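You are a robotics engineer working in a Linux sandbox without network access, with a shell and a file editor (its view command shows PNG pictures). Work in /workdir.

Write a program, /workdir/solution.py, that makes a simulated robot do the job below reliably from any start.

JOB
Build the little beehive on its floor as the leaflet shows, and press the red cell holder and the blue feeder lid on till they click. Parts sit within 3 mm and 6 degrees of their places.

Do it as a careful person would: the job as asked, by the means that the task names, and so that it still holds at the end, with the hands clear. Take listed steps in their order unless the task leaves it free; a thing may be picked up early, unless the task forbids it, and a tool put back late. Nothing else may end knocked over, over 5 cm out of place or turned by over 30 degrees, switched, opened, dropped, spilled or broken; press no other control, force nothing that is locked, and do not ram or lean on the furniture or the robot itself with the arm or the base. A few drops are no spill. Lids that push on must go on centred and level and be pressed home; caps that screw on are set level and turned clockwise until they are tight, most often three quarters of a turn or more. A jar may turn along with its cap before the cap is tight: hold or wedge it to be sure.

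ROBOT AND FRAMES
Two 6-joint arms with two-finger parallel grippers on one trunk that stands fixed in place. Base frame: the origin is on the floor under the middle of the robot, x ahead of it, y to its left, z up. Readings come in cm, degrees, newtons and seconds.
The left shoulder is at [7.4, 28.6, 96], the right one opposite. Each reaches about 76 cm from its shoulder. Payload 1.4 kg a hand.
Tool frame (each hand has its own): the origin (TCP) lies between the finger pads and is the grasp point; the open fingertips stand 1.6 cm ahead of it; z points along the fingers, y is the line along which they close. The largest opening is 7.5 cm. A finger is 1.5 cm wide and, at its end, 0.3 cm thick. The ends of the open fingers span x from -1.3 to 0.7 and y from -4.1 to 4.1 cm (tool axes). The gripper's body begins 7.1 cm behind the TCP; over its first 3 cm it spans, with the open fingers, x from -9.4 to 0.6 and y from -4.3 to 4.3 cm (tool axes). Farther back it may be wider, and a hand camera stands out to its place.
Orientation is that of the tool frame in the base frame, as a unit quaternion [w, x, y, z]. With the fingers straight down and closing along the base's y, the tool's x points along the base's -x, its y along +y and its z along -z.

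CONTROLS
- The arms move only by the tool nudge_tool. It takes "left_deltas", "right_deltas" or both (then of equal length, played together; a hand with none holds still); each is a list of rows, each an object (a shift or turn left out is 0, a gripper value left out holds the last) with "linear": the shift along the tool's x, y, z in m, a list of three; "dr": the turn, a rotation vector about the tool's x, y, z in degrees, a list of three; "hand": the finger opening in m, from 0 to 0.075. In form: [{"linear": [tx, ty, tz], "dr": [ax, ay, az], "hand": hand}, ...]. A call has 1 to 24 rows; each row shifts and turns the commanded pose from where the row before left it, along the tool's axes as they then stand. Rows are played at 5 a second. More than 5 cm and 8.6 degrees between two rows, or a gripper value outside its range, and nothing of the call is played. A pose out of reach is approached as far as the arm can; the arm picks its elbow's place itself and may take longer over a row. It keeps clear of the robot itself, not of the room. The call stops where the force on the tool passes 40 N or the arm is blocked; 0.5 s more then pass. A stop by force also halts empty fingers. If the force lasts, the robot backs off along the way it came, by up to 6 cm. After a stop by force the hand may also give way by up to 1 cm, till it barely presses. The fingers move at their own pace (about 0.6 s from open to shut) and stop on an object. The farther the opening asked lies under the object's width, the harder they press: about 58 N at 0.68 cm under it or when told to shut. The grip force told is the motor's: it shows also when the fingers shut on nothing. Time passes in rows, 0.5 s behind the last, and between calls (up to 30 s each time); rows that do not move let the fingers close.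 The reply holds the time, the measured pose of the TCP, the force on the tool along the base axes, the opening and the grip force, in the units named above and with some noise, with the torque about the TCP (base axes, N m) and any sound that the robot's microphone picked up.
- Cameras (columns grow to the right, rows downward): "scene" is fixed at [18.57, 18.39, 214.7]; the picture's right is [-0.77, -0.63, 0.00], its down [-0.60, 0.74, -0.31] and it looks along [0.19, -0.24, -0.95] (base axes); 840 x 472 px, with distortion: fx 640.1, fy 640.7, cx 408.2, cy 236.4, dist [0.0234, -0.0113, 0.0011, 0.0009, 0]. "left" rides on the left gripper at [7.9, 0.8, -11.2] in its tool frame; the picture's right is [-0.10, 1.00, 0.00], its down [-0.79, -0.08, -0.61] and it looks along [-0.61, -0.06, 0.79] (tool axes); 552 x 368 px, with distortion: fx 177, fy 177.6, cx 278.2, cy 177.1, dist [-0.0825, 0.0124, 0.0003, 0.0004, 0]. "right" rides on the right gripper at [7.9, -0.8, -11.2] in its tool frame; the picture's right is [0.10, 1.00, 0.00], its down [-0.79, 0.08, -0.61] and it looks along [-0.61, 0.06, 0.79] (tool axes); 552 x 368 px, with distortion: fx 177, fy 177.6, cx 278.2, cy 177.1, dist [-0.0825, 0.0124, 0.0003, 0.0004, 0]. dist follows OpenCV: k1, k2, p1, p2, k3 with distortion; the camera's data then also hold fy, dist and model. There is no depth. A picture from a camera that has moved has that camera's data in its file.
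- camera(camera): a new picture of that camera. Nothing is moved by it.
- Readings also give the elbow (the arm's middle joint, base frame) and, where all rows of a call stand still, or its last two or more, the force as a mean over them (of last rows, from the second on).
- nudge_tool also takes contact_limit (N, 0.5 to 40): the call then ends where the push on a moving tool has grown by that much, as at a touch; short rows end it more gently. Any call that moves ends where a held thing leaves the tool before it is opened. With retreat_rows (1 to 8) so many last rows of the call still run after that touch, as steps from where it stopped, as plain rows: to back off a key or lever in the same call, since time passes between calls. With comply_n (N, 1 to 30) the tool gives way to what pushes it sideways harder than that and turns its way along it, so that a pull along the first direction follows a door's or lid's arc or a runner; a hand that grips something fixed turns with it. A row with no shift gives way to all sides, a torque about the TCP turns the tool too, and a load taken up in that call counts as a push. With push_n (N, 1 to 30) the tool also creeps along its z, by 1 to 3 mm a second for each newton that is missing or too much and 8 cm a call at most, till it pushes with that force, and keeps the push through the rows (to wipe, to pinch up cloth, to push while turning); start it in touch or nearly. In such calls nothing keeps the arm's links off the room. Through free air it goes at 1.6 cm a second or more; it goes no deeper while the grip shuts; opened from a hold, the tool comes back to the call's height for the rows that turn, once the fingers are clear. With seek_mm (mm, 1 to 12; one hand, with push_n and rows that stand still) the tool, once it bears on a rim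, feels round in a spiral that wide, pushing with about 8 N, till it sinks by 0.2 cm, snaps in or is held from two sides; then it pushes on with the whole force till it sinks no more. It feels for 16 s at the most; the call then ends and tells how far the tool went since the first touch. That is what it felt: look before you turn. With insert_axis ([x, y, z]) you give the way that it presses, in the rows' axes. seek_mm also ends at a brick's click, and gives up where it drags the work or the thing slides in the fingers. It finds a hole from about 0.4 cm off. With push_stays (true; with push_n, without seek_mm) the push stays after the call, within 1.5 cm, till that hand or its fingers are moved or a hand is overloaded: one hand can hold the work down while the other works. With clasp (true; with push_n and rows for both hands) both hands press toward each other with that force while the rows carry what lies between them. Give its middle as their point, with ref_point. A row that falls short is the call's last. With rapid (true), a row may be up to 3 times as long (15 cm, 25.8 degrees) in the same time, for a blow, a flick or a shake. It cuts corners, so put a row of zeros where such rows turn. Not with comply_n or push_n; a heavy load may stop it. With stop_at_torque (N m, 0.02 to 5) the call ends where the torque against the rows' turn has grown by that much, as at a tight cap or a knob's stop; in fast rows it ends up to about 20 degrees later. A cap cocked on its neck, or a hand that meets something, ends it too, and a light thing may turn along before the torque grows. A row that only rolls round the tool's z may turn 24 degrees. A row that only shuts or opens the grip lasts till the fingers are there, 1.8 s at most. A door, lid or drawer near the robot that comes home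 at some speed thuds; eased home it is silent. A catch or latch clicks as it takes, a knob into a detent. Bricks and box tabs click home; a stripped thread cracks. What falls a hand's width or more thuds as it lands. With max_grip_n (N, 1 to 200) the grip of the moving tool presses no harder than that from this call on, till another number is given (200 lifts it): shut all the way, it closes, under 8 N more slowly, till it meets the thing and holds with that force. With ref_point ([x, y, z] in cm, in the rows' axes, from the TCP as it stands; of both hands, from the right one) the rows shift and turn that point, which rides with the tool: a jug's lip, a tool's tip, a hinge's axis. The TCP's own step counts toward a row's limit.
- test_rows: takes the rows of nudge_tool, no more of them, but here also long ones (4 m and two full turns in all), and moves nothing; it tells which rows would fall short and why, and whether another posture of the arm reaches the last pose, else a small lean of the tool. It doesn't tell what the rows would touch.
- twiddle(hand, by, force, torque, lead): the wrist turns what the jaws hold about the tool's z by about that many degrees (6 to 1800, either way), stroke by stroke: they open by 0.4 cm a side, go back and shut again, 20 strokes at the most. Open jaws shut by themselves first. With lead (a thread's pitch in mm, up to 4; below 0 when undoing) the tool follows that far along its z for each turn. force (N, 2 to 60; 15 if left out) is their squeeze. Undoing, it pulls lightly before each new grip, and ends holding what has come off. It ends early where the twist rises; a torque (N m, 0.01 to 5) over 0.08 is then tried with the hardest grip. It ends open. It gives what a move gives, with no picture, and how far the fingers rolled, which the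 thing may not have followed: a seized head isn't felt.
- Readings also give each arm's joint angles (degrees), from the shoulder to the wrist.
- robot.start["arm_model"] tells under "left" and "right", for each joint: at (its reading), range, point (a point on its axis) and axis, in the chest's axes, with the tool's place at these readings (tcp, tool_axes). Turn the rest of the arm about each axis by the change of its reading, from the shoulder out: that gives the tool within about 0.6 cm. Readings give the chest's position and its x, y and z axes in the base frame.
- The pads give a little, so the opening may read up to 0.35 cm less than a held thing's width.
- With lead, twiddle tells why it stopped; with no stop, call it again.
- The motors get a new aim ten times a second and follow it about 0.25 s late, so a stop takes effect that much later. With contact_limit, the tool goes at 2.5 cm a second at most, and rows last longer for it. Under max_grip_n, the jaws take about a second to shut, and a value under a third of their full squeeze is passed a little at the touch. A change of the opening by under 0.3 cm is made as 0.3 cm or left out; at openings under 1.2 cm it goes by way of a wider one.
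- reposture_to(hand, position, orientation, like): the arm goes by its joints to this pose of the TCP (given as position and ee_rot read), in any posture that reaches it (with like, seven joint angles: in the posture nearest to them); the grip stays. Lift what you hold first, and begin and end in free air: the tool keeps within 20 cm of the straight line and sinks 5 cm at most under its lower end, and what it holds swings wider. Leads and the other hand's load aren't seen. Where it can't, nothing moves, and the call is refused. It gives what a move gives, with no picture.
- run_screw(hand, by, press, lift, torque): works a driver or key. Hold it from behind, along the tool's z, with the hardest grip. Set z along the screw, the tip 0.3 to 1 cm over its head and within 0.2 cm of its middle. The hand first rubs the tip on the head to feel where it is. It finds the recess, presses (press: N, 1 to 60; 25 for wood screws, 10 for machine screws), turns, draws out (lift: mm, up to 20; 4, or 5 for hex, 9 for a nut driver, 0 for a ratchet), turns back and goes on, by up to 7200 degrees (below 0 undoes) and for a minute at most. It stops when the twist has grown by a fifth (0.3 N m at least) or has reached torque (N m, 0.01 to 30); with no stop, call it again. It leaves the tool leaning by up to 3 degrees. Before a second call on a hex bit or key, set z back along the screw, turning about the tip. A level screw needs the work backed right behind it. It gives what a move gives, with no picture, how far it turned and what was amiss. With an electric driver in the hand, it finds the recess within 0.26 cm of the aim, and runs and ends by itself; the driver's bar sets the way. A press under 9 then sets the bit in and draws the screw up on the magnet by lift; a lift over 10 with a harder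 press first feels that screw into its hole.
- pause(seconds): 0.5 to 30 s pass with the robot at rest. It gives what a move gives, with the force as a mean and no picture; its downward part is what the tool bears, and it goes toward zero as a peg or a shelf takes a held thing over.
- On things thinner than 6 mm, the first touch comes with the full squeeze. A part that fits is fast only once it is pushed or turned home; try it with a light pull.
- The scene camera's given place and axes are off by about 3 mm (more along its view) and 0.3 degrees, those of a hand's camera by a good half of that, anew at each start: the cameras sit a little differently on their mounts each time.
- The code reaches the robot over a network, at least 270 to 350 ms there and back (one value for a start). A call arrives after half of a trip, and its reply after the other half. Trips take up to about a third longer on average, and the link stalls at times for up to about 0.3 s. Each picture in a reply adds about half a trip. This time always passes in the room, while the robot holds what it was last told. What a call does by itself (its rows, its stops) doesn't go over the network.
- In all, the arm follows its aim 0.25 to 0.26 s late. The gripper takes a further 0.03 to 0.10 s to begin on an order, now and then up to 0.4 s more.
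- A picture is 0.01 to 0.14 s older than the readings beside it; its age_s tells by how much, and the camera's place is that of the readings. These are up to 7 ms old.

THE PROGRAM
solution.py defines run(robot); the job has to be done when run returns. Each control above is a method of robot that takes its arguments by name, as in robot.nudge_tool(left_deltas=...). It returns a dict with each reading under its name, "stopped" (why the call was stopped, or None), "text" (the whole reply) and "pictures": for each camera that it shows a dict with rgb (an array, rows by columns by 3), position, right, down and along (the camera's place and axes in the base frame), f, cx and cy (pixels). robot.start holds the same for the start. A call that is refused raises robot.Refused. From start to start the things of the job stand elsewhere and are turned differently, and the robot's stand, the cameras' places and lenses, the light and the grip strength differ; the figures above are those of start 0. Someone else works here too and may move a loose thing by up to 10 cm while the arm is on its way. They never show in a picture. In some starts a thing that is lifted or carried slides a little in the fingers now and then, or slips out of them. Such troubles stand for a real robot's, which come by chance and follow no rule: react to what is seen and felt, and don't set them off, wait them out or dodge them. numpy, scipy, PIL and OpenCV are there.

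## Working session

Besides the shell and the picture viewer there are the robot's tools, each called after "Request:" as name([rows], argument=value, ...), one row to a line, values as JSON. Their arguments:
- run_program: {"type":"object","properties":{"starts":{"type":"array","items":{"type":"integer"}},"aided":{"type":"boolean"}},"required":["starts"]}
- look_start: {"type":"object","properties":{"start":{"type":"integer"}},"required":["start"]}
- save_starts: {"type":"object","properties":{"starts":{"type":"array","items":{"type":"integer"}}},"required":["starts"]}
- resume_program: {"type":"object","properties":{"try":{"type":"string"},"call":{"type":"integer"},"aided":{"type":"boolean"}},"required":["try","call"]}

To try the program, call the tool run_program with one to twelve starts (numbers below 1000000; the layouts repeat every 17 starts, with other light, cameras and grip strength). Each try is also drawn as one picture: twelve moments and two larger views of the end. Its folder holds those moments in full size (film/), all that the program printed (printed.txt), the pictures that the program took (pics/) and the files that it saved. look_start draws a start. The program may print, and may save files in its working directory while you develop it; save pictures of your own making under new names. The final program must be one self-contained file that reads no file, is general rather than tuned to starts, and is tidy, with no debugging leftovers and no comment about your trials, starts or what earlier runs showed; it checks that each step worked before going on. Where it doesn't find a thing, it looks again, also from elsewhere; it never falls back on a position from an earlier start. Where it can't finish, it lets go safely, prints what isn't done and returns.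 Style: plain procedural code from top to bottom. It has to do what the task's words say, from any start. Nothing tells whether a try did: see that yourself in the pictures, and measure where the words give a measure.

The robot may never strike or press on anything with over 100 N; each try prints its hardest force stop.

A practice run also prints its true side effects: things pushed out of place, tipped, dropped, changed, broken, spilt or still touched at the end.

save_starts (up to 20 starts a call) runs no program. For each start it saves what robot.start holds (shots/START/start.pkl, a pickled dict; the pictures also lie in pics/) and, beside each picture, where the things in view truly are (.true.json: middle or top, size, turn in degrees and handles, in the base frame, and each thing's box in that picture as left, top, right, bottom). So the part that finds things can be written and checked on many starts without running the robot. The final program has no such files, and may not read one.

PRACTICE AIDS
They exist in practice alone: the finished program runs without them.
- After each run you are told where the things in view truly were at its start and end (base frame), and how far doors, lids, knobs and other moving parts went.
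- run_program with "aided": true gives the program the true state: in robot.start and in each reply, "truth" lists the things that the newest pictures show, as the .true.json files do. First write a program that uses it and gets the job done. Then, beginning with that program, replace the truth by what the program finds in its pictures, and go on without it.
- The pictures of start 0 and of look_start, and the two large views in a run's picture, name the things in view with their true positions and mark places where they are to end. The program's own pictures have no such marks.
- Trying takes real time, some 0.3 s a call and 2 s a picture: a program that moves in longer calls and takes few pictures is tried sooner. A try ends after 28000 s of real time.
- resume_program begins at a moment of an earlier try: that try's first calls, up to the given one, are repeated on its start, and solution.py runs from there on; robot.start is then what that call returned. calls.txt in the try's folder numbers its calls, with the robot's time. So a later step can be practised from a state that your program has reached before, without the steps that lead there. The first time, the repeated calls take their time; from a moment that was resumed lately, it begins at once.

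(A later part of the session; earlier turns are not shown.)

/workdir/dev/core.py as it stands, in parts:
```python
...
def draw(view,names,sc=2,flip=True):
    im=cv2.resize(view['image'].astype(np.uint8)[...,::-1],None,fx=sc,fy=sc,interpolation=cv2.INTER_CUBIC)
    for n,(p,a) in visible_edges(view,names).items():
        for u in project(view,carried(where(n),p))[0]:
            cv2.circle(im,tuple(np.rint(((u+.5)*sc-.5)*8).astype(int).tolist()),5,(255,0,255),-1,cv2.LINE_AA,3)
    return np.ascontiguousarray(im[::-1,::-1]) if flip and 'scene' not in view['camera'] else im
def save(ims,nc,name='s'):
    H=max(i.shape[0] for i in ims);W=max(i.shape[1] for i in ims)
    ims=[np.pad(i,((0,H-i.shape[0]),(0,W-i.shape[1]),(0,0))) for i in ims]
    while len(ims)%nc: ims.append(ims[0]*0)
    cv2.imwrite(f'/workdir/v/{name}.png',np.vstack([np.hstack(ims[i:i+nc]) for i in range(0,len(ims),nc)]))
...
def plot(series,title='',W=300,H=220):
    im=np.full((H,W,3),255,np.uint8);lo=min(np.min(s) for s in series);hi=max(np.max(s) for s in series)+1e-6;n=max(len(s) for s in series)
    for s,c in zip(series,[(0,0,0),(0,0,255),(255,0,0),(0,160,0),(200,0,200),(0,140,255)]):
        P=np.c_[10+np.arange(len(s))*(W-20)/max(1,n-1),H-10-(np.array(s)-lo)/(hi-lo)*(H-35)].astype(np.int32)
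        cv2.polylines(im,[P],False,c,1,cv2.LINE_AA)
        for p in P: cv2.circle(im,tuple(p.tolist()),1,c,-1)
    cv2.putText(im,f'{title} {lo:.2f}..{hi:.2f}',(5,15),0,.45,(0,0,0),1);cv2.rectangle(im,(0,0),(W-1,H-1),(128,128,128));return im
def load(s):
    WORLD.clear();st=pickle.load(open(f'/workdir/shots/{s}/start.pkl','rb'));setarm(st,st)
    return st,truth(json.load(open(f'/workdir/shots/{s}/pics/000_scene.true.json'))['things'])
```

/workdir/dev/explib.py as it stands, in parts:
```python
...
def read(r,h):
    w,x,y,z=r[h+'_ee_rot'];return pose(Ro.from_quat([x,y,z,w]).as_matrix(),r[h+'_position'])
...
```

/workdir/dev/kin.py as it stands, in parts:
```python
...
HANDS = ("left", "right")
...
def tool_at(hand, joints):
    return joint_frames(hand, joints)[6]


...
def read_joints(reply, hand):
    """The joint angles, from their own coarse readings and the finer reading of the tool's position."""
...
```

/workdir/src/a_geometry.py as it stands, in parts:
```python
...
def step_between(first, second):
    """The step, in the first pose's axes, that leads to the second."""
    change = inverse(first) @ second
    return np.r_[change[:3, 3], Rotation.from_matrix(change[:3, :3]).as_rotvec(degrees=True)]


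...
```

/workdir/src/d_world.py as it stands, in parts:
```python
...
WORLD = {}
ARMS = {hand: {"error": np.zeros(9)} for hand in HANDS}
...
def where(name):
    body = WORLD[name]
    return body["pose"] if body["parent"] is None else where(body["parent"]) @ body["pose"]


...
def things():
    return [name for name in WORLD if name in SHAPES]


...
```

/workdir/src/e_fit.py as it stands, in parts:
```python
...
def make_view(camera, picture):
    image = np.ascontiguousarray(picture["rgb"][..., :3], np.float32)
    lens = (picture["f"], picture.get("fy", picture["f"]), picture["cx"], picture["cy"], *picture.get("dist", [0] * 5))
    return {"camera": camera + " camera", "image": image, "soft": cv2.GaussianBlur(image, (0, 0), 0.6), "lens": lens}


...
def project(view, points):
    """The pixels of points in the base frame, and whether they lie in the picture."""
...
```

```bash
cd /workdir; export OMP_NUM_THREADS=1 OPENBLAS_NUM_THREADS=1; cat > dev/t.py <<'E'
from core import *
for s in (0,3,5):
    L=pickle.load(open(f'runs/011_start{s}/fr.pkl','rb'))
    print('start',s,L[-1][2]['t'])
    for h in HANDS:
        for tag in ('lin4','jump','slow','lin2'):
            lag=np.array([c[h]-read_joints(r,h) for t,c,r in L if t==tag])
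            P=np.array([tool_at(h,c[h]-lag.mean(0))[:3,3]-r[h+'_position'] for t,c,r in L if t==tag])
            print(h[0],tag,'mean',lag.mean(0),'sd',lag[1:].std(0),'pos sd same',P[1:5].std(0)*10,'var',P[5:].std(0)*10)
        for tag in ('hold','relax','drop'):
            d=np.array([read_joints(b[2],h)-read_joints(a[2],h) for a,b in zip(L,L[1:]) if b[0]==tag])
            print('   ',tag,'mean',d.mean(0),'sd',d.std(0))
E
python dev/t.py
```

```text
start 0 171.4
l lin4 mean [ 0.43  1.09  0.69 -0.93  0.79  0.85] sd [0.09 0.11 0.2  0.18 0.11 0.11] pos sd same [0.88 0.27 0.47] var [0.44 0.52 0.75]
l jump mean [ 0.55  1.14  0.87 -1.18  0.85  1.03] sd [0.14 0.23 0.42 0.22 0.11 0.14] pos sd same [0.55 0.56 0.42] var [1.32 0.88 1.12]
l slow mean [ 0.35  0.86  1.06 -1.06  0.75  0.65] sd [0.08 0.18 0.22 0.14 0.08 0.12] pos sd same [0.57 0.23 0.5 ] var [0.45 0.41 0.51]
l lin2 mean [ 0.26  0.67  1.04 -1.15  0.79  0.73] sd [0.11 0.18 0.3  0.26 0.09 0.09] pos sd same [0.62 0.38 0.94] var [0.52 0.81 0.63]
    hold mean [ 0.05  0.14  0.06 -0.14  0.13  0.12] sd [0.02 0.15 0.06 0.13 0.1  0.1 ]
    relax mean [-0.02  0.08 -0.03 -0.1   0.08  0.1 ] sd [0.03 0.12 0.08 0.14 0.08 0.1 ]
    drop mean [ 0.01  0.99  0.07 -0.08  0.02 -0.01] sd [0.06 0.21 0.03 0.03 0.05 0.04]
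r lin4 mean [ 0.34  0.97  0.57 -0.87  0.68  0.69] sd [0.11 0.11 0.23 0.16 0.11 0.09] pos sd same [0.32 0.63 0.47] var [0.5  0.86 0.67]
r jump mean [ 0.56  1.16  0.57 -0.81  0.95  0.92] sd [0.16 0.36 0.44 0.26 0.09 0.22] pos sd same [1.21 1.07 0.99] var [1.23 0.95 2.79]
r slow mean [ 0.56  1.17  0.62 -0.68  0.84  0.64] sd [0.07 0.16 0.2  0.16 0.1  0.14] pos sd same [0.16 0.19 0.23] var [0.67 0.57 0.51]
r lin2 mean [ 0.57  1.18  0.24 -0.62  0.89  0.74] sd [0.13 0.2  0.22 0.14 0.16 0.16] pos sd same [0.39 0.59 0.69] var [0.68 0.76 0.65]
    hold mean [ 0.03  0.09  0.1  -0.22  0.08  0.1 ] sd [0.06 0.16 0.11 0.11 0.08 0.08]
    relax mean [-0.03  0.08  0.03 -0.15  0.04  0.08] sd [0.06 0.12 0.08 0.16 0.08 0.11]
    drop mean [ 0.    0.93 -0.01  0.   -0.01 -0.01] sd [0.05 0.26 0.02 0.05 0.03 0.03]
start 3 169.2
l lin4 mean [ 0.37  1.09  0.67 -0.9   0.7   0.61] sd [0.08 0.18 0.34 0.26 0.08 0.09] pos sd same [0.58 0.42 0.91] var [0.69 0.6  1.  ]
l jump mean [ 0.36  1.04  0.87 -1.22  0.87  0.65] sd [0.18 0.36 0.55 0.3  0.12 0.14] pos sd same [0.68 0.81 0.7 ] var [1.55 1.31 1.15]
l slow mean [ 0.31  0.86  1.08 -1.02  0.71  0.52] sd [0.09 0.18 0.26 0.13 0.07 0.12] pos sd same [0.53 0.15 0.8 ] var [0.91 0.47 0.97]
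l lin2 mean [ 0.33  0.77  0.86 -1.08  0.84  0.66] sd [0.19 0.21 0.37 0.29 0.1  0.16] pos sd same [0.64 1.35 0.55] var [1.03 1.03 1.34]
    hold mean [ 0.07  0.07  0.05 -0.2   0.22  0.25] sd [0.04 0.06 0.05 0.14 0.1  0.14]
    relax mean [-0.    0.05 -0.   -0.16  0.12  0.14] sd [0.06 0.09 0.07 0.17 0.17 0.13]
    drop mean [-0.03  1.06  0.05 -0.05 -0.01 -0.03] sd [0.06 0.24 0.04 0.03 0.03 0.04]
r lin4 mean [ 0.37  0.99  0.93 -1.    0.7   0.82] sd [0.12 0.18 0.4  0.29 0.09 0.12] pos sd same [1.2  0.66 0.9 ] var [0.76 0.9  1.04]
r jump mean [ 0.4   0.89  1.34 -1.17  0.82  0.91] sd [0.16 0.32 0.56 0.36 0.12 0.16] pos sd same [1.53 1.11 1.47] var [1.14 1.08 1.62]
r slow mean [ 0.54  1.15  0.91 -0.76  0.73  0.66] sd [0.09 0.2  0.25 0.24 0.14 0.12] pos sd same [0.52 0.56 0.76] var [0.79 0.69 1.17]
r lin2 mean [ 0.59  1.08  0.68 -0.82  0.93  0.85] sd [0.19 0.27 0.44 0.3  0.11 0.18] pos sd same [0.8  0.6  0.31] var [1.26 1.41 1.28]
    hold mean [ 0.03  0.08  0.1  -0.24  0.1   0.15] sd [0.03 0.12 0.08 0.1  0.07 0.09]
    relax mean [-0.07  0.04  0.07 -0.21  0.08  0.12] sd [0.06 0.11 0.11 0.09 0.1  0.1 ]
    drop mean [-0.02  0.99 -0.05  0.03  0.02 -0.02] sd [0.08 0.29 0.07 0.06 0.05 0.04]
start 5 168.9
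l lin4 mean [ 0.41  1.01  0.76 -0.86  0.91  0.74] sd [0.1  0.14 0.21 0.13 0.11 0.12] pos sd same [0.32 0.51 0.29] var [0.66 0.57 0.47]
l jump mean [ 0.32  0.87  1.15 -1.21  0.93  0.86] sd [0.16 0.28 0.46 0.2  0.12 0.15] pos sd same [1.34 0.74 0.5 ] var [1.22 1.05 0.42]
l slow mean [ 0.31  0.86  1.09 -0.93  0.84  0.6 ] sd [0.13 0.2  0.3  0.19 0.09 0.12] pos sd same [0.37 0.54 0.43] var [0.86 0.58 0.66]
l lin2 mean [ 0.25  0.59  1.16 -1.13  0.94  0.71] sd [0.16 0.17 0.14 0.13 0.11 0.11] pos sd same [0.49 0.51 0.97] var [0.33 0.87 0.91]
    hold mean [ 0.06  0.11  0.08 -0.13  0.14  0.15] sd [0.05 0.11 0.08 0.09 0.1  0.09]
    relax mean [-0.03  0.04 -0.04 -0.06  0.06  0.08] sd [0.06 0.12 0.07 0.11 0.1  0.11]
    drop mean [-0.02  1.17  0.13 -0.1   0.   -0.01] sd [0.07 0.28 0.03 0.02 0.03 0.03]
r lin4 mean [ 0.37  0.95  0.85 -1.1   0.68  0.7 ] sd [0.12 0.14 0.18 0.17 0.15 0.12] pos sd same [0.11 0.43 0.62] var [0.47 0.52 0.78]
r jump mean [ 0.47  1.08  0.74 -0.93  0.85  0.87] sd [0.17 0.21 0.31 0.17 0.13 0.16] pos sd same [1.34 0.56 1.29] var [0.77 1.24 1.81]
r slow mean [ 0.64  1.19  0.62 -0.81  0.77  0.76] sd [0.07 0.16 0.19 0.13 0.1  0.11] pos sd same [0.65 0.13 0.36] var [0.64 0.51 0.96]
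r lin2 mean [ 0.6   1.09  0.55 -0.89  0.85  0.78] sd [0.08 0.2  0.27 0.18 0.14 0.16] pos sd same [0.86 0.41 0.55] var [0.62 0.56 0.54]
    hold mean [ 0.05  0.08  0.13 -0.16  0.19  0.19] sd [0.03 0.09 0.13 0.11 0.09 0.08]
    relax mean [-0.04  0.06  0.04 -0.15  0.05  0.1 ] sd [0.03 0.16 0.09 0.14 0.09 0.08]
    drop mean [ 0.01  1.16  0.02 -0.04 -0.01 -0.01] sd [0.05 0.22 0.03 0.04 0.04 0.03]
```

```bash
cd /workdir; export OMP_NUM_THREADS=1 OPENBLAS_NUM_THREADS=1; cat > dev/t.py <<'E'
from core import *
ims=[]
D={s:pickle.load(open(f'runs/011_start{s}/fr.pkl','rb')) for s in (0,3,5)}
for h in HANDS:
    lag={s:np.array([c[h]-read_joints(r,h) for t,c,r in L if t in('lin4','jump','slow','lin2')]) for s,L in D.items()}
    for j in range(6): ims.append(plot([lag[s][:,j] for s in D],f'{h} j{j}',320,230))
    lag={s:np.array([step_between(tool_at(h,read_joints(r,h)),tool_at(h,c[h])) for t,c,r in L if t in('lin4','jump','slow','lin2')]) for s,L in D.items()}
    for j in range(6): ims.append(plot([lag[s][:,j] for s in D],f'{h} tool {"xyzabc"[j]}',320,230))
save(ims,6)
print(D[0][5][2]['text']); print(open('runs/011_start0/calls.txt').read()[:900])
E
python dev/t.py
```

```text
t: 17.0
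left_position: [42.05, 23.86, 93.82]
left_ee_rot: [0.093, 0.169, 0.981, -0.012]
left_contact_force: [-1.3, -0.1, 0.8]
left_mean force: [-0.77, -0.36, 0.92]
left_wrist_torque: [0.02, 0.03, 0.03]
left_opening: 7.51
left_grasp_force: 0.1
left_joint angles: [10.2, 20.5, 0.0, 88.8, 59.9, 88.8, -9.2]
left_elbow: [17.11, 28.02, 120.7]
right_position: [48.02, -18.16, 93.95]
right_ee_rot: [0.219, -0.215, 0.951, 0.049]
right_contact_force: [0.2, 0.2, 1.2]
right_mean force: [-0.04, -0.54, 1.26]
right_wrist_torque: [-0.01, 0.03, 0.02]
right_opening: 7.51
right_grasp_force: 0.1
right_joint angles: [14.9, 22.6, 0.0, 87.7, 44.2, 85.4, -9.5]
right_elbow: [17.7, -26.87, 120.41]
left joints allow a turn about the tool's z of: [110.0, -130.0]
right joints allow a turn about the tool's z of: [130.0, -110.0]
chest position: [-0.01, 0.0, 95.98]
chest axes: [[1.0, 0.0, 0.0], [0.0, 1.0, 0.0], [0.0, 0.0, 1.0]]
1 3.9 s nudge_tool
2 8.0 s nudge_tool
3 10.2 s nudge_tool
4 12.5 s nudge_tool
5 14.9 s nudge_tool
6 17.0 s nudge_tool
7 19.2 s nudge_tool
8 20.3 s nudge_tool
9 22.0 s nudge_tool
10 24.2 s nudge_tool
11 26.5 s nudge_tool
12 28.8 s nudge_tool
13 31.1 s nudge_tool
14 33.3 s nudge_tool
15 35.4 s nudge_tool
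16 37.9 s nudge_tool
17 38.9 s nudge_tool
18 40.6 s nudge_tool
19 42.8 s nudge_tool
20 45.1 s nudge_tool
21 46.2 s nudge_tool
22 47.8 s nudge_tool
23 50.1 s nudge_tool
24 52.4 s nudge_tool
25 54.0 s nudge_tool
26 55.7 s nudge_tool
27 57.3 s nudge_tool
28 59.4 s nudge_tool
29 61.0 s nudge_tool
30 62.1 s nudge_tool
31 63.8 s nudge_tool
32 65.4 s nudge_tool
33 67.1 s nudge_tool
34 69.0 s nudge_tool
35 70.7 s nudge_tool
36 72.4 s nudge_tool
37 74.4 s nudge_tool
38 76.2 s nudge_tool
39 77.2 s nudge_tool
40 78.9 s nudge_tool
41 80.5 s nudge_tool
42 82.2 s nudge_tool
43 83.3 s nudge_tool
44 84.9 
```

View /workdir/v/s.png

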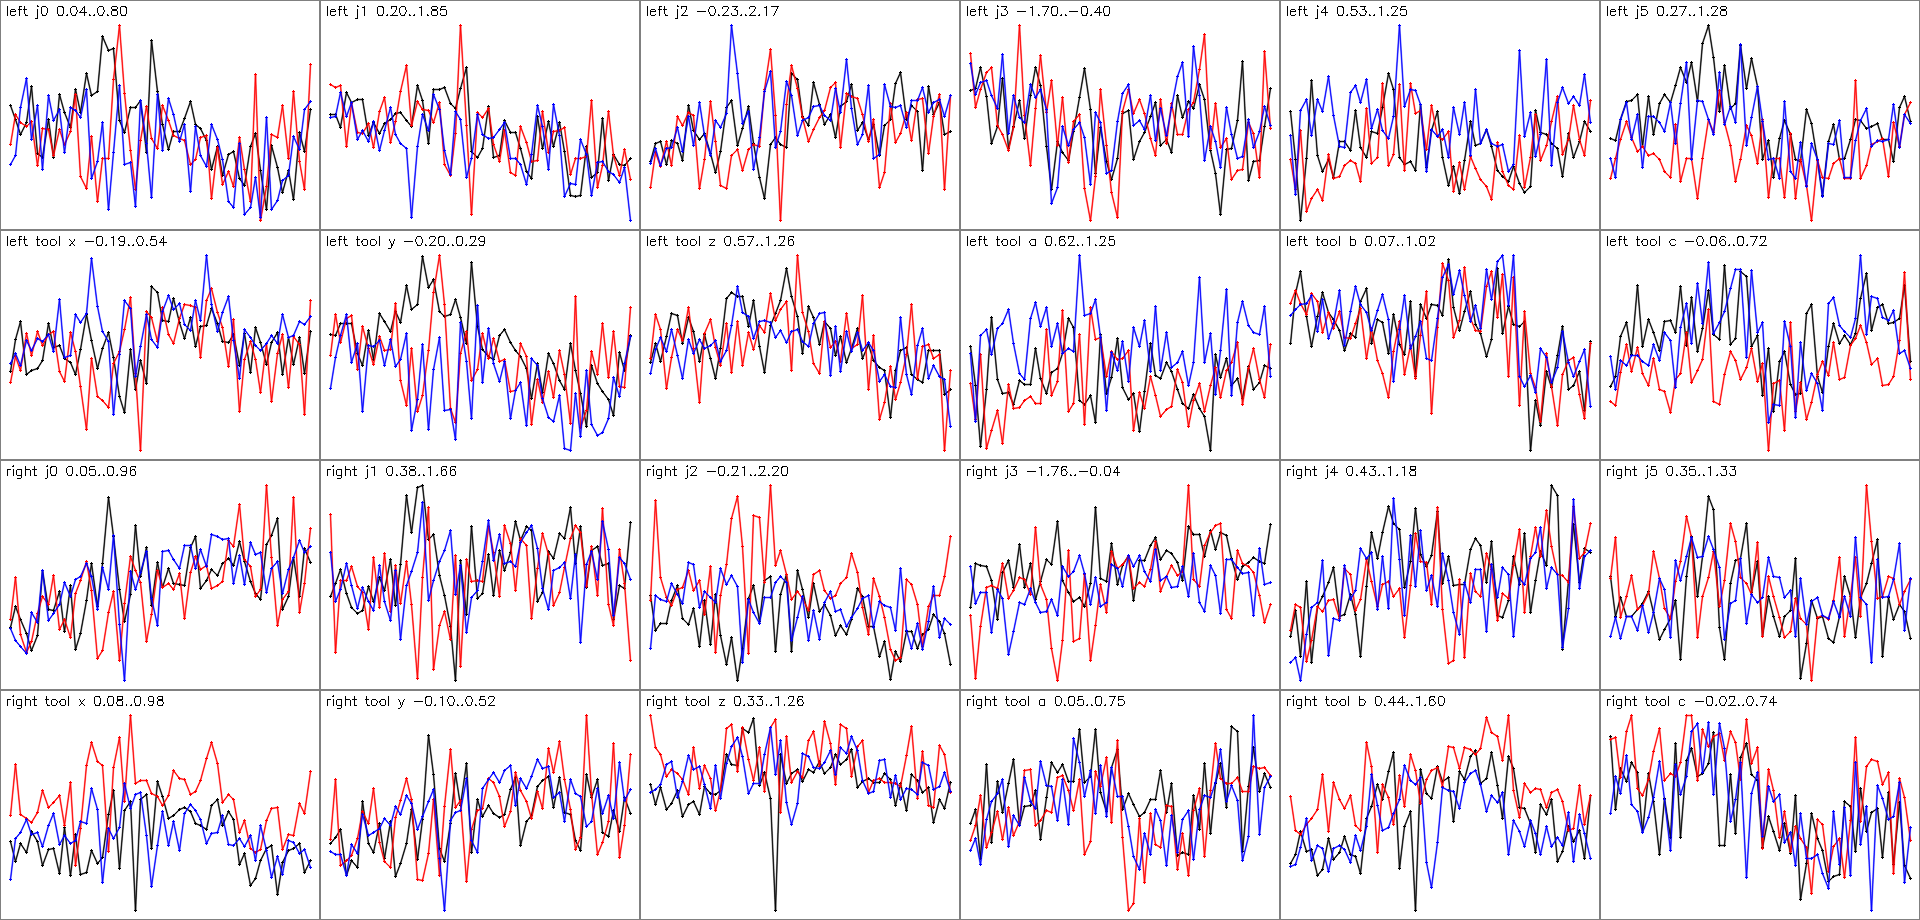

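```bash
cd /workdir; for s in 0 3 5 13; do echo == $s; grep -E "travel" runs/009_start$s/trace.txt | awk '{print}' | python -c "
import sys,re
prev={}
for l in sys.stdin:
    e=[float(x) for x in re.findall(r'-?\d+\.?\d*',l.split('err')[1])];h=l.split()[3]
    if max(map(abs,e))>2.5: print('prev',prev.get(h,'').strip()[:75]);print('    ',l.strip())
    prev[h]=l
" | head -14; done; grep -n reposture runs/009_start3/calls.txt | head -3; grep -B1 -m2 reposture runs/009_start3/calls.txt
```

```text
== 0
prev [45 105s] travel left True [-58.  54.  65.  30.   2.   7.] err [-0.03 -1.32
     [60 136s] travel left True [ 32.   9. 142.  -0.  17.  32.] err [ 0.04 -2.65 -0.46  0.07 -0.14  0.  ]
prev [60 136s] travel left True [ 32.   9. 142.  -0.  17.  32.] err [ 0.04 -2.65
     [75 168s] travel left True [ 15. -32. 110.  78.   0.   0.] err [-10.42 -16.68   6.54  -1.17 -11.98  -6.31]
prev [75 168s] travel left True [ 15. -32. 110.  78.   0.   0.] err [-10.42 -16.
     [105 227s] travel left True [ 15. -32. 110.  78.   0.   0.] err [-52.12 -23.79   7.77   8.36 -41.09 -35.91]
prev [105 227s] travel left True [ 15. -32. 110.  78.   0.   0.] err [-52.12 -23
     [134 288s] travel left True [  9.   9. 141.   3.  18.  39.] err [-45.95 -64.67 -23.    84.54 -62.24 -77.75]
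prev [134 288s] travel left True [  9.   9. 141.   3.  18.  39.] err [-45.95 -64
     [172 397s] travel left True [ 10.   9. 140.   6.  20.  42.] err [-0.78 -3.69 -0.63 -3.34  5.25 -3.75]
prev [172 397s] travel left True [ 10.   9. 140.   6.  20.  42.] err [-0.78 -3.6
     [188 430s] travel left True [ 15. -32. 110.  78.   0.   0.] err [ 0.59  0.33  0.54 -0.4  -4.09  3.1 ]
prev [188 430s] travel left True [ 15. -32. 110.  78.   0.   0.] err [ 0.59  0.3
     [202 466s] travel left True [-33.  30. 108.  -8.  49.  39.] err [-0.36  4.22  0.76  0.94 -2.66  4.27]
== 3
prev [1427 2418s] travel left True [ 15. -32. 110.  78.   0.   0.] err [ 1.33  0
     [1432 2437s] travel left True [-60.  47.  76.  41.  -3. -10.] err [ 0.03 -7.96 -1.19 12.58  0.91 -1.44]
prev [1432 2437s] travel left True [-60.  47.  76.  41.  -3. -10.] err [ 0.03 -7
     [1434 2442s] travel left True [-60.  54.  64.  53.  -2. -10.] err [ 0.4  -7.73 -0.67 10.21 -0.09 -1.59]
prev [1434 2442s] travel left True [-60.  54.  64.  53.  -2. -10.] err [ 0.4  -7
     [1436 2449s] travel left True [-59.  45.  81.  53.   0. -77.] err [-0.06 -2.88  0.8  -0.6   4.22  0.26]
prev [1436 2449s] travel left True [-59.  45.  81.  53.   0. -77.] err [-0.06 -2
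     [1456 2496s] travel left True [-60.  44.  82.  53.  -1. -77.] err [  3.85 -25.21   6.91  -7.71  11.38  -2.7 ]
prev [1454 2488s] travel right True [-15. -32. 110.  78.   0.   0.] err [ 1.22 -
     [1551 2918s] travel right True [-15. -32. 110.  78.   0.   0.] err [ 1.17 -1.41  2.51 -0.47 -1.57  1.39]
prev [1456 2496s] travel left True [-60.  44.  82.  53.  -1. -77.] err [  3.85 -
     [1553 2926s] travel left True [-23.  52.  66.  44.   1.   2.] err [  2.42  -7.52  10.85 -12.66  27.39  -9.08]
prev [1553 2926s] travel left True [-23.  52.  66.  44.   1.   2.] err [  2.42  
     [1576 3005s] travel left True [-24.  53.  64.  47.  -1.   3.] err [  3.38  -8.85  11.3  -11.83  27.71  -4.56]
== 5
prev [70 137s] travel left True [ 15. -32. 110.  78.   0.   0.] err [ 0.08 -0.4 
     [85 169s] travel left True [-72.  43. 144. -77. -31.  70.] err [ 22.18 -47.92  -8.97  63.18   8.74 -18.4 ]
prev [83 163s] travel right True [ 40.  48.  75.  56.   2. -53.] err [ 0.07 -1.6
     [305 434s] travel right True [-15. -32. 110.  78.   0.   0.] err [-25.27  19.19  22.82 -46.87 -43.92  -1.99]
prev [85 169s] travel left True [-72.  43. 144. -77. -31.  70.] err [ 22.18 -47.
     [306 438s] travel left True [-36.  45.  65.  35.  35.  33.] err [ 24.51   8.45 -45.74  36.78   4.57  -1.53]
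prev [306 438s] travel left True [-36.  45.  65.  35.  35.  33.] err [ 24.51   8
     [309 441s] travel left True [ 15. -32. 110.  78.   0.   0.] err [-25.66  88.92 -95.7   -2.72  40.58  30.91]
prev [305 434s] travel right True [-15. -32. 110.  78.   0.   0.] err [-25.27  1
     [310 447s] travel right True [11. 43. 72. 57.  2.  5.] err [ -5.99   9.64 -30.93  -9.73 -24.85   6.32]
prev [309 441s] travel left True [ 15. -32. 110.  78.   0.   0.] err [-25.66  88
     [324 491s] travel left True [ 15. -32. 110.  78.   0.   0.] err [-21.    64.22 -36.04 -36.55  33.99  21.81]
prev [310 447s] travel right True [11. 43. 72. 57.  2.  5.] err [ -5.99   9.64 -
     [325 494s] travel right True [11. 41. 74. 54.  2.  5.] err [ -4.67   4.1  -11.56  -9.87 -19.24   1.64]
== 13
prev [51 120s] travel left True [ 15. -32. 110.  78.   0.   0.] err [ 0.08 -0.48
     [68 160s] travel left True [-71.  49. 130. -67. -31.  66.] err [ 0.01 -6.22  0.23  6.16  0.25 -0.61]
513:513 842.5 s reposture_to
520:520 855.9 s reposture_to
527:527 869.4 s reposture_to
512 841.4 s nudge_tool
513 842.5 s reposture_to
--
519 854.8 s nudge_tool
520 855.9 s reposture_toException ignored on flushing sys.stdout:
BrokenPipeError: [Errno 32] Broken pipe
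```

```bash
cd /workdir; grep -E "^\[(5[7-9]|6[0-9]|7[0-7]) " runs/009_start0/trace.txt | cut -c1-230; sed -n 72,77p runs/009_start0/calls.txt; python - <<'E'
import pickle
L=pickle.load(open('/workdir/runs/009_start0/log.pkl','rb'))
for e in L:
    if e[0]=='call' and 72<=e[1]<=76: print(e[1],e[3]['left_joint angles'],e[3]['right_joint angles'],e[3]['left_position'],e[3]['right_position'],e[3]['left_contact_force'],[k for k in e[3] if 'left_' not in k and 'right_' not in k])
E
```

```text
[57 127s]    creep l ask [ 0.22 -0.46  2.01] got [ 0.18 -0.36  2.06] dq [ 0.   -2.14  0.    0.28  0.18  0.  ] err [-0.07 -0.14  0.1   0.22 -0.29  0.  ] F [2.5, -4.0, -1.3]
[58 127s] look 0.3s all 0.66 l:0.24,0.5 | dish n272 s0.70 c110,0.19 d0.18,1.1
[58 127s] === pick dish True
[60 136s] travel left True [ 32.   9. 142.  -0.  17.  32.] err [ 0.04 -2.65 -0.46  0.07 -0.14  0.  ]
[61 136s] look 0.3s all 0.64 l:0.68,0.6 | dish n274 s0.74 c110,0.36 d0.09,0.7
[62 140s]    creep l ask [-1.17 -0.84 -2.92] got [ 1.08  0.27 -0.28] dq [ 0.    4.22  2.61 -3.55  0.32  0.  ] err [-0.1  -3.35 -0.36 -3.77  0.68  0.1 ] F [-4.0, -1.5, 12.6]
[63 143s]    creep l ask [-2.19 -1.09 -3.08] got [-0.2  -0.05 -0.54] dq [ 0.    3.93  0.64  2.8  -0.88 -0.36] err [-0.04 -2.95 -0.63 -2.91  0.55  0.27] F [-8.5, -4.8, 24.9]
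[64 144s]    creep l ask [-1.99 -1.04 -3.03] got [ 0.25  0.19 -0.08] dq [ 0.    4.13  0.97  1.42 -0.63 -0.25] err [ 0.11 -3.4  -1.43 -1.86  0.77  0.35] F [-7.6, -3.6, 23.9]
[65 146s]    creep l ask [-2.24 -1.24 -3.06] got [0.02 0.01 0.  ] dq [ 0.    3.63  1.49  1.56 -0.55 -0.36] err [-0.   -3.59 -1.55 -1.54  0.55  0.36] F [-8.5, -4.6, 24.4]
[66 147s]    creep l ask [-2.26 -1.25 -3.06] got [ 0.    0.01 -0.  ] dq [ 0.    3.59  1.54  1.55 -0.55 -0.36] err [ 0.01 -3.59 -1.51 -1.63  0.55  0.36] F [-7.5, -4.3, 24.2]
[67 150s]    creep l ask [-2.31 -1.29 -0.73] got [-5.07 -2.54 -0.11] dq [ 0.   -1.49  0.    8.02 -0.44  0.  ] err [-0.05 -6.31  3.8   5.13 -1.56 -0.41] F [1.5, 1.1, -2.1]
[68 153s]    creep l ask [ 2.86  1.38 -0.27] got [3.97 2.41 2.41] dq [ 0.    6.06 -4.29 -3.98  1.32  0.78] err [ 0.11 -6.94  1.62 -2.21 -0.93 -0.58] F [-1.7, -2.0, 0.7]
[69 155s] bear 0 [2.8, 1.1, -0.9] [34.84 46.4  86.56]
[70 156s] grip left 8.08 7.48 0.0
[71 158s]    creep l ask [0.01 0.01 0.74] got [1.1  0.72 4.39] dq [ 0.   -1.68  0.    0.73  0.    0.  ] err [ 0.11 -6.65  0.51 -1.51  0.1  -0.2 ] F [2.2, 0.6, 0.1]
[72 161s]    creep l ask [-0.7  -0.44 -1.98] got [-1.53 -0.83 -0.  ] dq [ 0.    4.16 -4.1   8.41  0.    0.  ] err [ 0.19 -7.36  3.91 -1.71  0.   -0.1 ] F [-1.0, -1.9, -0.3]
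[73 163s]    creep l ask [ 0.79  0.36 -0.  ] got [0.58 0.3  0.36] dq [ 0.    5.11 -6.83  6.91  0.45  0.22] err [ 0.03 -0.98 -0.37  1.48 -0.17 -0.11] F [-1.9, -2.7, -1.2]
[74 163s] look 0.4s all 0.60 l:0.31,0.5 | dish n391 s0.39 c114,0.71 d0.44,0.0
[74 163s] === set_down dish True
[74 163s] plan block ('right', '2.4 pitch 8 open 3.5999999999999996')
[74 163s] plan block ('right', '2.4 pitch 8 open 3.5999999999999996')
[75 168s] travel left True [ 15. -32. 110.  78.   0.   0.] err [-10.42 -16.68   6.54  -1.17 -11.98  -6.31]
[76 173s] travel right True [ 22.  42.  87.  44.  -5. -31.] err [ 0.09 -0.84  0.26 -0.24  0.6   0.42]
[77 173s] look 0.4s all 0.69 r:0.39,0.7 | block n88 s1.00 c120,0.90 d0.14,0.2
72 160.6 s nudge_tool
73 162.6 s nudge_tool
74 163.0 s camera
75 168.0 s nudge_tool
76 173.2 s nudge_tool
77 173.5 s camera
72 [-32.4, -16.9, 0.0, 147.0, 2.4, 74.4, -32.0] [-14.9, -32.2, 0.0, 110.4, 77.7, 90.4, 0.3] [34.34, 45.35, 91.09] [21.89, -34.32, 105.51] [-1.0, -1.9, -0.3] ['stopped', 't', "left joints allow a turn about the tool's z of", 'chest position', 'chest axes', 'truth']
73 [-32.4, -12.8, 0.0, 139.8, 10.8, 74.1, -32.1] [-14.9, -32.2, 0.0, 110.4, 77.7, 90.4, 0.3] [34.86, 45.61, 91.48] [21.89, -34.32, 105.51] [-1.9, -2.7, -1.2] ['stopped', 't', "left joints allow a turn about the tool's z of", 'chest position', 'chest axes', 'truth']
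75 [-4.6, -48.7, 0.0, 116.6, 76.9, 102.0, 6.3] [-14.9, -32.2, 0.0, 110.4, 77.8, 90.3, 0.3] [18.49, 33.99, 106.28] [21.88, -34.32, 105.5] [-0.6, 0.3, -2.4] ['stopped', 't', "left joints allow a turn about the tool's z of", 'chest position', 'chest axes', 'truth']
76 [-4.5, -48.7, 0.0, 116.5, 76.9, 102.2, 6.5] [22.2, 41.6, 0.0, 87.6, 43.9, 86.0, -30.5] [18.5, 34.03, 106.33] [44.77, -15.3, 80.51] [0.2, 1.4, -1.8] ['stopped', 't', "right joints allow a turn about the tool's z of", 'chest position', 'chest axes', 'truth']
```

```bash
cd /workdir; grep -E "===" runs/009_start0/trace.txt | cut -c1-80 | tr '\n' ';' | cut -c1-2500; echo; grep -E "crown" runs/009_start0/trace.txt | grep look | head -12 | cut -c1-220; cat dev/rv.py dev/dims.py; python -c "
import json;d=json.load(open('/workdir/shots/0/pics/000_scene.true.json'))
for t in d['things']: print({k:v for k,v in t.items() if k not in('box',)})" | cut -c1-260
```

```text
[31 72s] === pick grille True;[43 97s] === set_down grille True;[58 127s] === pick dish True;[74 163s] === set_down dish True;[88 192s] === pick block True;[104 225s] === set_down block True;[119 254s] === pick floor True;[132 280s] === set_down floor True;[171 393s] === pick grille False;[171 393s] === build_in grille False;[187 425s] === pick grille False;[187 425s] === build_in grille False;[200 453s] === pick block True;[239 514s] === seat_part block True;[246 525s] === build_in block True;[259 555s] === pick box True;[347 668s] === seat_part box True;[354 679s] === build_in box True;[369 713s] === pick frame 1 True;[412 775s] === seat_part frame 1 True;[419 786s] === build_in frame 1 False;[436 820s] === pick frame 1 True;[473 871s] === seat_part frame 1 True;[480 883s] === build_in frame 1 True;[494 915s] === pick frame 2 True;[521 960s] === seat_part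 frame 2 True;[528 971s] === build_in frame 2 True;[544 1008s] === pick frame 3 True;[570 1052s] === seat_part frame 3 True;[577 1064s] === build_in frame 3 True;[591 1097s] === pick frame 4 True;[622 1147s] === seat_part frame 4 True;[629 1159s] === build_in frame 4 True;[644 1194s] === pick dummy True;[684 1255s] === seat_part dummy True;[691 1266s] === build_in dummy False;[709 1303s] === pick dummy True;[733 1339s] === seat_part dummy True;[740 1350s] === build_in dummy False;[754 1384s] === pick crown True;[891 1569s] === seat_part crown False;[898 1580s] === build_in crown False;[911 1609s] === pick crown True;[1034 1770s] === seat_part crown False;[1041 1780s] === build_in crown False;[1056 1811s] === pick holder True;[1083 1854s] === seat_part holder True;[1089 1866s] === press_home holder False;[1096 1875s] === build_in holder False;[1110 1906s] === pick holder True;[1205 2040s] === seat_part holder False;[1212 2052s] === build_in holder False;[1215 2063s] === pick dish False;[1215 2063s] === build_in dish False;[1217 2067s] === pick dish False;[1217 2067s] === build_in dish False;[1220 2077s] === pick cup False;[1220 2077s] === set_down cup False;[1220 2077s] === build_in cup False;[1235 2108s] === pick cup True;[1250 2137s] === set_down cup True;[1250 2137s] === build_in cup False;[1263 2166s] === pick lid True;[1283 2200s] === seat_part lid True;[1288 2210s] === press_home lid False;[1295 2221s] === build_in lid False;[1310 2251s] === pick lid True;[1351 2309s] === seat_part lid True;[1356 2319s] === press_home lid False;[1363 2330s] === build_in lid False;[1368 2347s] === pick roof False;[13

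[743 1363s] look 0.5s all 0.67 l:0.65,1.5 | crown n392 s0.61 c111,0.49 d0.06,0.5
[746 1369s] look 0.3s all 0.72 l:0.24,0.4 | crown n427 s0.62 c119,0.44 d0.02,0.3
[754 1384s] look 0.4s all 0.77 l:0.22,0.3 | crown n383 s0.77 c110,0.45 d0.21,1.7
[758 1395s] look 1.5s all 0.61 l:0.52,1.7 r:0.68,0.4 | crown n657 s0.72 c197,0.50 d0.04,0.2 MISS [ 0.31 -1.06  1.68 -3.42 -2.91 -0.23] | box n439 s0.74 c81,0.84 d0.06,0.1
[763 1403s] look 0.9s all 0.64 l:0.13,0.3 r:0.13,0.1 | crown n656 s0.74 c198,0.49 d0.01,0.1 MISS [ 0.29 -0.09  1.42  0.63 -1.51  0.07] | box n420 s0.57 c75,0.88 d0.01,0.0
[767 1408s] look 0.9s all 0.65 l:0.04,0.2 r:0.07,0.2 | crown n656 s0.75 c198,0.46 d0.01,0.1 MISS [ 0.07  0.1   1.66  1.   -0.71  0.22] | box n423 s0.67 c72,0.88 d0.02,0.1
[772 1414s] look 0.9s all 0.70 l:0.02,0.1 r:0.08,0.1 | crown n659 s0.76 c198,0.50 d0.00,0.3 MISS [-0.08  0.05  1.25  0.97 -0.1   0.17] | box n405 s0.77 c74,0.86 d0.01,0.1
[775 1417s] look 0.9s all 0.70 l:0.01,0.0 r:0.01,0.1 | crown n651 s0.76 c198,0.51 d0.00,0.0 MISS [-0.08  0.06  1.26  0.98 -0.17  0.07] | box n409 s0.77 c73,0.85 d0.02,0.0
[779 1421s] look 0.9s all 0.69 l:0.01,0.2 r:0.03,0.2 | crown n655 s0.76 c198,0.49 d0.01,0.1 MISS [-0.07  0.06  1.28  1.06 -0.06  0.09] | box n405 s0.75 c74,0.88 d0.01,0.0
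[782 1424s] look 0.9s all 0.70 l:0.02,0.1 r:0.02,0.1 | crown n653 s0.76 c198,0.50 d0.00,0.0 MISS [-0.04  0.05  1.27  1.01 -0.04  0.08] | box n407 s0.80 c74,0.86 d0.02,0.0
[790 1436s] look 0.8s all 0.69 l:0.30,1.0 r:0.24,0.5 | crown n657 s0.75 c199,0.49 d0.04,1.6 MISS [-0.03  0.14  0.7   0.23 -2.48  0.51] | box n363 s0.78 c73,0.87 d0.05,0.0
[795 1443s] look 1.0s all 0.68 l:0.49,0.3 r:0.11,0.3 | crown n649 s0.78 c198,0.48 d0.01,0.1 MISS [ 0.18 -0.2   1.49  0.01 -0.28  0.45] | box n428 s0.67 c73,0.88 d0.03,0.2
import sys;sys.path.insert(0,'/workdir/dev')
from rect import *
import json,os
tr={t['name']:t for t in json.load(open('shots/3/pics/000_scene.true.json'))['things']}
def P(n): 
    t=tr[n];return pose(rot('z',t['yaw']),t['centre'][:2]+[74])
T2=pickle.load(open('dev/ba2.pkl','rb'))
def grid(im,c,w,h,s):
    for a in range(int(np.ceil(c[0]-w/2)),int(np.floor(c[0]+w/2))+1):
        x=int((a-c[0]+w/2)*s);cv2.putText(im,str(a),(x-4,12),0,.4,(0,255,255),1)
        for b in range(int(np.ceil(c[1]-h/2)),int(np.floor(c[1]+h/2))+1):
            y=int((h/2-b+c[1])*s);cv2.circle(im,(x,y),1,(255,0,255),-1);cv2.putText(im,str(b),(0,y+4),0,.4,(0,255,255),1)
    return im
def top(i,F,c,z,w,h,s,TT=T2): return grid(rect(i,(F@[c[0],c[1],z,1])[:3],F[:3,0],F[:3,1],w,h,s,TT),c,w,h,s)
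def front(i,F,c,y,w,h,s,TT=T2): return grid(rect(i,(F@[c[0],y,c[1],1])[:3],F[:3,0],F[:3,2],w,h,s,TT),c,w,h,s)
def side(i,F,c,x,w,h,s,TT=T2): return grid(rect(i,(F@[x,c[0],c[1],1])[:3],F[:3,1],F[:3,2],w,h,s,TT),c,w,h,s)
def save(ims,nc):
    H=max(i.shape[0] for i in ims);W=max(i.shape[1] for i in ims)
    ims=[np.pad(i,((0,H-i.shape[0]),(0,W-i.shape[1]),(0,0))) for i in ims]
    while len(ims)%nc: ims.append(ims[0]*0)
    cv2.imwrite('/workdir/v/s.png',np.vstack([np.hstack(ims[i:i+nc]) for i in range(0,len(ims),nc)]))
if __name__=='__main__':
    F=P('hive floor')@pose(p=(0,1.5,0))
    save([top(24,F,(0,-1.5),1.7,20,18,40),top(27,F,(0,-1.5),1.7,20,18,40),top(24,F,(0,-1.5),3.2,20,18,40),top(27,F,(0,-1.5),3.2,20,18,40)],2)
def build(D):
    g=lambda k:D[k]
    S={}
    def m(b,a): return mirrored(tuple(b),a)
    f0,f1,f2,f3=g('f_foot'),g('f_ledge'),g('f_deck'),g('f_wall')
    wx,wy,rx,ry,ix,iy,ex=g('f_wx'),g('f_wy'),g('f_rx'),g('f_ry'),g('f_ix'),g('f_iy'),g('f_ex')
    S['floor']=make_shape(m((wx,8.9,-6.5,6.5,f0,f1),'x')+m((-wx,wx,wy,6.5,f0,f1),'y')+m((rx,8.9,-6.5,6.5,f1,f2),'x')+m((-rx,rx,ry,6.5,f1,f2),'y')
        +m((ix,8.9,-6.5,6.5,f2,f3),'x')+[(-ix,ix,iy,6.5,f2,f3)]+m((ex,ix,-6.5,-iy,f2,f3),'x')
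        +m((g('f_px0'),g('f_px1'),g('f_py0'),g('f_py1'),f2,3.9),'xy')+[(-g('f_lx'),g('f_lx'),-9.5,-6.5,g('f_l0'),f2)]+m((7.5,8.9,-6.5,6.5,0,f0),'x')
        +m((g('f_c0'),g('f_c1'),-g('f_cy1'),-g('f_cy0'),f2,g('f_cz')),'x')+m((g('f_c0'),g('f_c1'),-g('f_cy3'),-g('f_cy2'),f2,g('f_cz')),'x'))
    S['grille']=make_shape([(-4.8,4.8,-3.3,3.3,0,g('g_t')),(-g('g_x'),g('g_x'),-g('g_y'),g('g_y'),g('g_t'),1.6)])
    S['block']=make_shape([(-3.4,3.4,-.6,.6,g('k_z'),g('k_h'))]+m((g('k_x'),3.4,-.6,.6,0,g('k_z')),'x'))
    h,l,ly,sz=g('b_h'),g('b_ledge'),g('b_lip'),g('b_sz');bx,by,sw=g('b_ix'),g('b_iy'),g('b_sw');sy=g('b_sy')
    S['box']=make_shape(m((bx,8.9,-6.5,6.5,0,h),'x')+m((-bx,bx,by,6.5,0,l),'y')+m((-bx,bx,ly,6.5,l,h),'y')+m((1.5-sw,1.5+sw,sy,ly,l,sz),'xy')+m((4.5-sw,4.5+sw,sy,ly,l,sz),'xy')+m((7.5-sw,7.5,sy,ly,l,sz),'xy'),[(s*g('b_px'),0,0,g('b_pr'),h,g('b_pz')) for s in(-1,1)])
    t=g('r_bar');ox,oy,iy_=g('r_ox'),g('r_oy'),g('r_iy')
    S['frame']=make_shape([(-.8,.8,-6,6,t,7.6),(-ox,ox,-iy_,iy_,0,g('r_b')),(-.2,.2,-iy_,iy_,g('r_b'),t)]+m((-ox,ox,iy_,oy,0,t),'y'))
    S['dummy']=make_shape([(-.8,.8,-6,6,t,7.6),(-g('d_x'),g('d_x'),-oy,oy,0,t)])
    S['stand']=make_shape([(-8.5,8.5,-6.3,6.3,0,g('s_b'))]+m((-8.5,8.5,g('s_y'),6.3,g('s_b'),g('s_l')),'y')+sum([m((a,b,g('s_y'),6.3,g('s_l'),g('s_h')),'xy') for a,b in((1.7-g('s_w'),1.7+g('s_w')),(5.1-g('s_w'),5.1+g('s_w')),(8.5-g('s_w'),8.5))],[]))
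    c=g('c_t')
    S['crown']=make_shape([(-8.9,8.9,-6.5,6.5,0,c),(g('c_x0'),g('c_x1'),-g('c_y'),g('c_y'),c,2.4)],holes=[(g('c_ax'),0,g('c_ar'),c),(g('c_bx'),0,g('c_br'),c),(g('c_px'),0,g('c_pr'),c),(-g('c_px'),0,g('c_pr'),c)])
    S['roof']=make_shape([(-g('o_x'),g('o_x'),-g('o_y'),g('o_y'),0,g('o_w')),(-10,10,-7.6,7.6,g('o_w'),g('o_t')),(-g('o_hx'),g('o_hx'),-g('o_hy'),g('o_hy'),g('o_t'),7.8)])
    S['holder']=make_shape(tubes=[(0,0,0,g('h_r0'),0,g('h_z')),(0,0,0,g('h_r'),g('h_z'),g('h_h'))])
    S['cup']=make_shape(tubes=[(0,0,0,g('u_r'),0,g('u_h'))])
    S['dish']=make_shape(tubes=[(0,0,0,g('i_r0'),0,g('i_z0')),(0,0,0,g('i_r'),g('i_z0'),g('i_z1')),(0,0,g('i_ri'),g('i_r'),g('i_z1'),g('i_h')),(0,0,0,g('i_pr'),g('i_z1'),g('i_pz'))])
    S['lid']=make_shape(tubes=[(0,0,0,g('l_r0'),0,g('l_z0')),(0,0,0,g('l_r'),g('l_z0'),g('l_z1')),(0,0,0,g('l_kr'),g('l_z1'),g('l_h'))])
    return S
DIM=dict(f_foot=.8,f_ledge=1.2,f_deck=1.6,f_wall=3.2,f_wx=4.2,f_wy=2.7,f_rx=4.95,f_ry=3.45,f_ix=7.7,f_iy=5.3,f_ex=3.55,f_px0=6.9,f_px1=7.55,f_py0=4.5,f_py1=5.15,f_lx=5.5,f_l0=1.2,f_c0=2.5,f_c1=3.3,f_cy0=4.9,f_cy1=5.15,f_cy2=6.65,f_cy3=6.9,f_cz=1.9,
 g_t=.3,g_x=2,g_y=.5,k_z=.6,k_h=1.55,k_x=1.2,b_h=9,b_ledge=8.2,b_lip=6.1,b_sz=8.8,b_ix=7.7,b_iy=5.3,b_sw=.6,b_sy=5.45,b_px=8.2,b_pr=.25,b_pz=9.75,r_bar=6.8,r_ox=.6,r_oy=4.9,r_iy=4.3,r_b=.6,d_x=.4,s_b=.6,s_y=5.4,s_l=7.9,s_h=8.2,s_w=.6,
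 c_t=.6,c_x0=.4,c_x1=1.6,c_y=3,c_ax=-4.3,c_ar=1.15,c_bx=4.9,c_br=.95,c_px=8.2,c_pr=.38,o_x=9.9,o_y=7.5,o_w=5.7,o_t=6,o_hx=4.5,o_hy=.9,h_r0=.85,h_z=.8,h_r=1.4,h_h=2,u_r=1.25,u_h=1.9,i_r0=1,i_z0=.5,i_r=3,i_z1=.8,i_ri=2.7,i_h=3,i_pr=.6,i_pz=2,l_r0=2.6,l_z0=.3,l_r=3,l_z1=.6,l_kr=.7,l_h=1.8)
{'name': 'hive floor', 'centre': [57.9, -14.2, 75.9], 'size': [17.8, 16.0, 3.9], 'yaw': -86.0, 'tilt': 0, 'foot_top_z': [74.0, 77.9]}
{'name': 'floor grille', 'centre': [37.2, -5.5, 74.8], 'size': [9.6, 6.6, 1.6], 'yaw': -95.0, 'tilt': 0, 'foot_top_z': [74.0, 75.6]}
{'name': 'entrance block', 'centre': [44.3, -15.2, 74.8], 'size': [6.8, 1.2, 1.6], 'yaw': 51.0, 'tilt': 0, 'foot_top_z': [74.0, 75.5]}
{'name': 'brood box', 'centre': [64.3, -39.0, 78.9], 'size': [17.8, 13.0, 9.8], 'yaw': 119.0, 'tilt': 0, 'foot_top_z': [74.0, 83.7]}
{'name': 'comb frame', 'centre': [40.5, -32.5, 79.0], 'size': [1.6, 12.0, 7.6], 'yaw': -92.0, 'tilt': 0, 'foot_top_z': [75.2, 82.8]}
{'name': 'comb frame', 'centre': [40.4, -35.9, 79.0], 'size': [1.6, 12.0, 7.6], 'yaw': -92.0, 'tilt': 0, 'foot_top_z': [75.2, 82.8]}
{'name': 'comb frame', 'centre': [40.1, -42.7, 79.0], 'size': [1.6, 12.0, 7.6], 'yaw': -92.0, 'tilt': 0, 'foot_top_z': [75.2, 82.8]}
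{'name': 'comb frame', 'centre': [40.0, -46.1, 79.0], 'size': [1.6, 12.0, 7.6], 'yaw': -92.0, 'tilt': 0, 'foot_top_z': [75.2, 82.8]}
{'name': 'dummy board', 'centre': [40.3, -39.3, 79.0], 'size': [1.6, 12.0, 7.6], 'yaw': -92.0, 'tilt': 0, 'foot_top_z': [75.2, 82.8]}
{'name': 'crown board', 'centre': [40.6, 11.2, 75.2], 'size': [17.8, 13.0, 2.4], 'yaw': -85.0, 'tilt': 0, 'foot_top_z': [74.0, 76.4]}
{'name': 'feeder dish', 'centre': [36.3, -18.6, 75.5], 'size': [6.0, 6.0, 3.0], 'yaw': -104.0, 'tilt': 0, 'foot_top_z': [74.0, 77.0]}
{'name': 'feeder cup', 'centre': [48.9, -26.9, 74.9], 'size': [2.5, 2.5, 1.9], 'yaw': -166.0, 'tilt': 0, 'foot_top_z': [74.0, 75.9]}
{'name': 'hive roof', 'centre': [61.8, 12.2, 77.9], 'size': [20.0, 15.2, 7.8], 'yaw': -170.0, 'tilt': 0, 'foot_top_z': [74.0, 81.8]}
{'name': 'queen cell holder', 'centre': [43.9, -23.3, 75.0], 'size': [2.8, 2.8, 2.0], 'yaw': -117.0, 'tilt': 0, 'foot_top_z': [74.0, 76.0]}
{'name': 'feeder lid', 'centre': [52.8, 28.3, 74.9], 'size': [6.0, 6.0, 1.8], 'yaw': -175.0, 'tilt': 0, 'foot_top_z': [74.0, 75.8]}
{'name': 'frame stand', 'centre': [40.3, -39.3, 78.1], 'size': [17.0, 12.6, 8.2], 'yaw': -92.0, 'tilt': 0, 'foot_top_z': [74.0, 82.2]}
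```

```bash
cd /workdir; export OMP_NUM_THREADS=1 OPENBLAS_NUM_THREADS=1; cat >> dev/core.py <<'E'
import copy
_LOGS={}
def getlog(run):
    if run not in _LOGS: _LOGS[run]=pickle.load(open(f'/workdir/runs/{run}/log.pkl','rb'))
    return _LOGS[run]
def looks(run): return [e for e in getlog(run) if e[0]=='look']
def restore(run,call,after=True):
    e=next(e for e in looks(run) if e[1]>=call);W,A=copy.deepcopy(e[4 if after else 3])[:2]
    WORLD.clear();WORLD.update(W)
    for h in HANDS: ARMS[h].clear();ARMS[h].update(A[h])
    V=[]
    for c,cam,meta in e[2]:
        f=glob.glob(f'/workdir/runs/{run}/pics/{c:03d}_{cam}.png')[0];V.append(make_view(cam,{**meta,'rgb':cv2.imread(f)[...,::-1]}))
    return V,e
def crop(view,point,half=60,sc=5,names=None):
    u=np.rint(project(view,np.array([point],float))[0][0]).astype(int);out=[]
    for ns in ([],) if names is None else ([],names):
        im=np.pad(draw(view,ns,sc,False),((300*sc,)*2,(300*sc,)*2,(0,0)));x,y=(np.clip(u,-150,700)+300)*sc
        im=im[y-half*sc*3//4:y+half*sc*3//4,x-half*sc:x+half*sc];out.append(np.ascontiguousarray(im[::-1,::-1]) if 'scene' not in view['camera'] else im)
    return out
E
cat > dev/t.py <<'E'
from core import *
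V,e=restore('009_start0',790);ims=[]
for v in V: ims+=crop(v,where('crown')[:3,3],110,4,things())
save(ims,2)
E
python dev/t.py
```

```text
Traceback (most recent call last):
  File "/workdir/dev/t.py", line 2, in <module>
    V,e=restore('009_start0',790);ims=[]
        ~~~~~~~^^^^^^^^^^^^^^^^^^
  File "/workdir/dev/core.py", line 52, in restore
    f=glob.glob(f'/workdir/runs/{run}/pics/{c:03d}_{cam}.png')[0];V.append(make_view(cam,{**meta,'rgb':cv2.imread(f)[...,::-1]}))
      ~~~~~~~~~~~~~~~~~~~~~~~~~~~~~~~~~~~~~~~~~~~~~~~~~~~~~~~~^^^
IndexError: list index out of range
```

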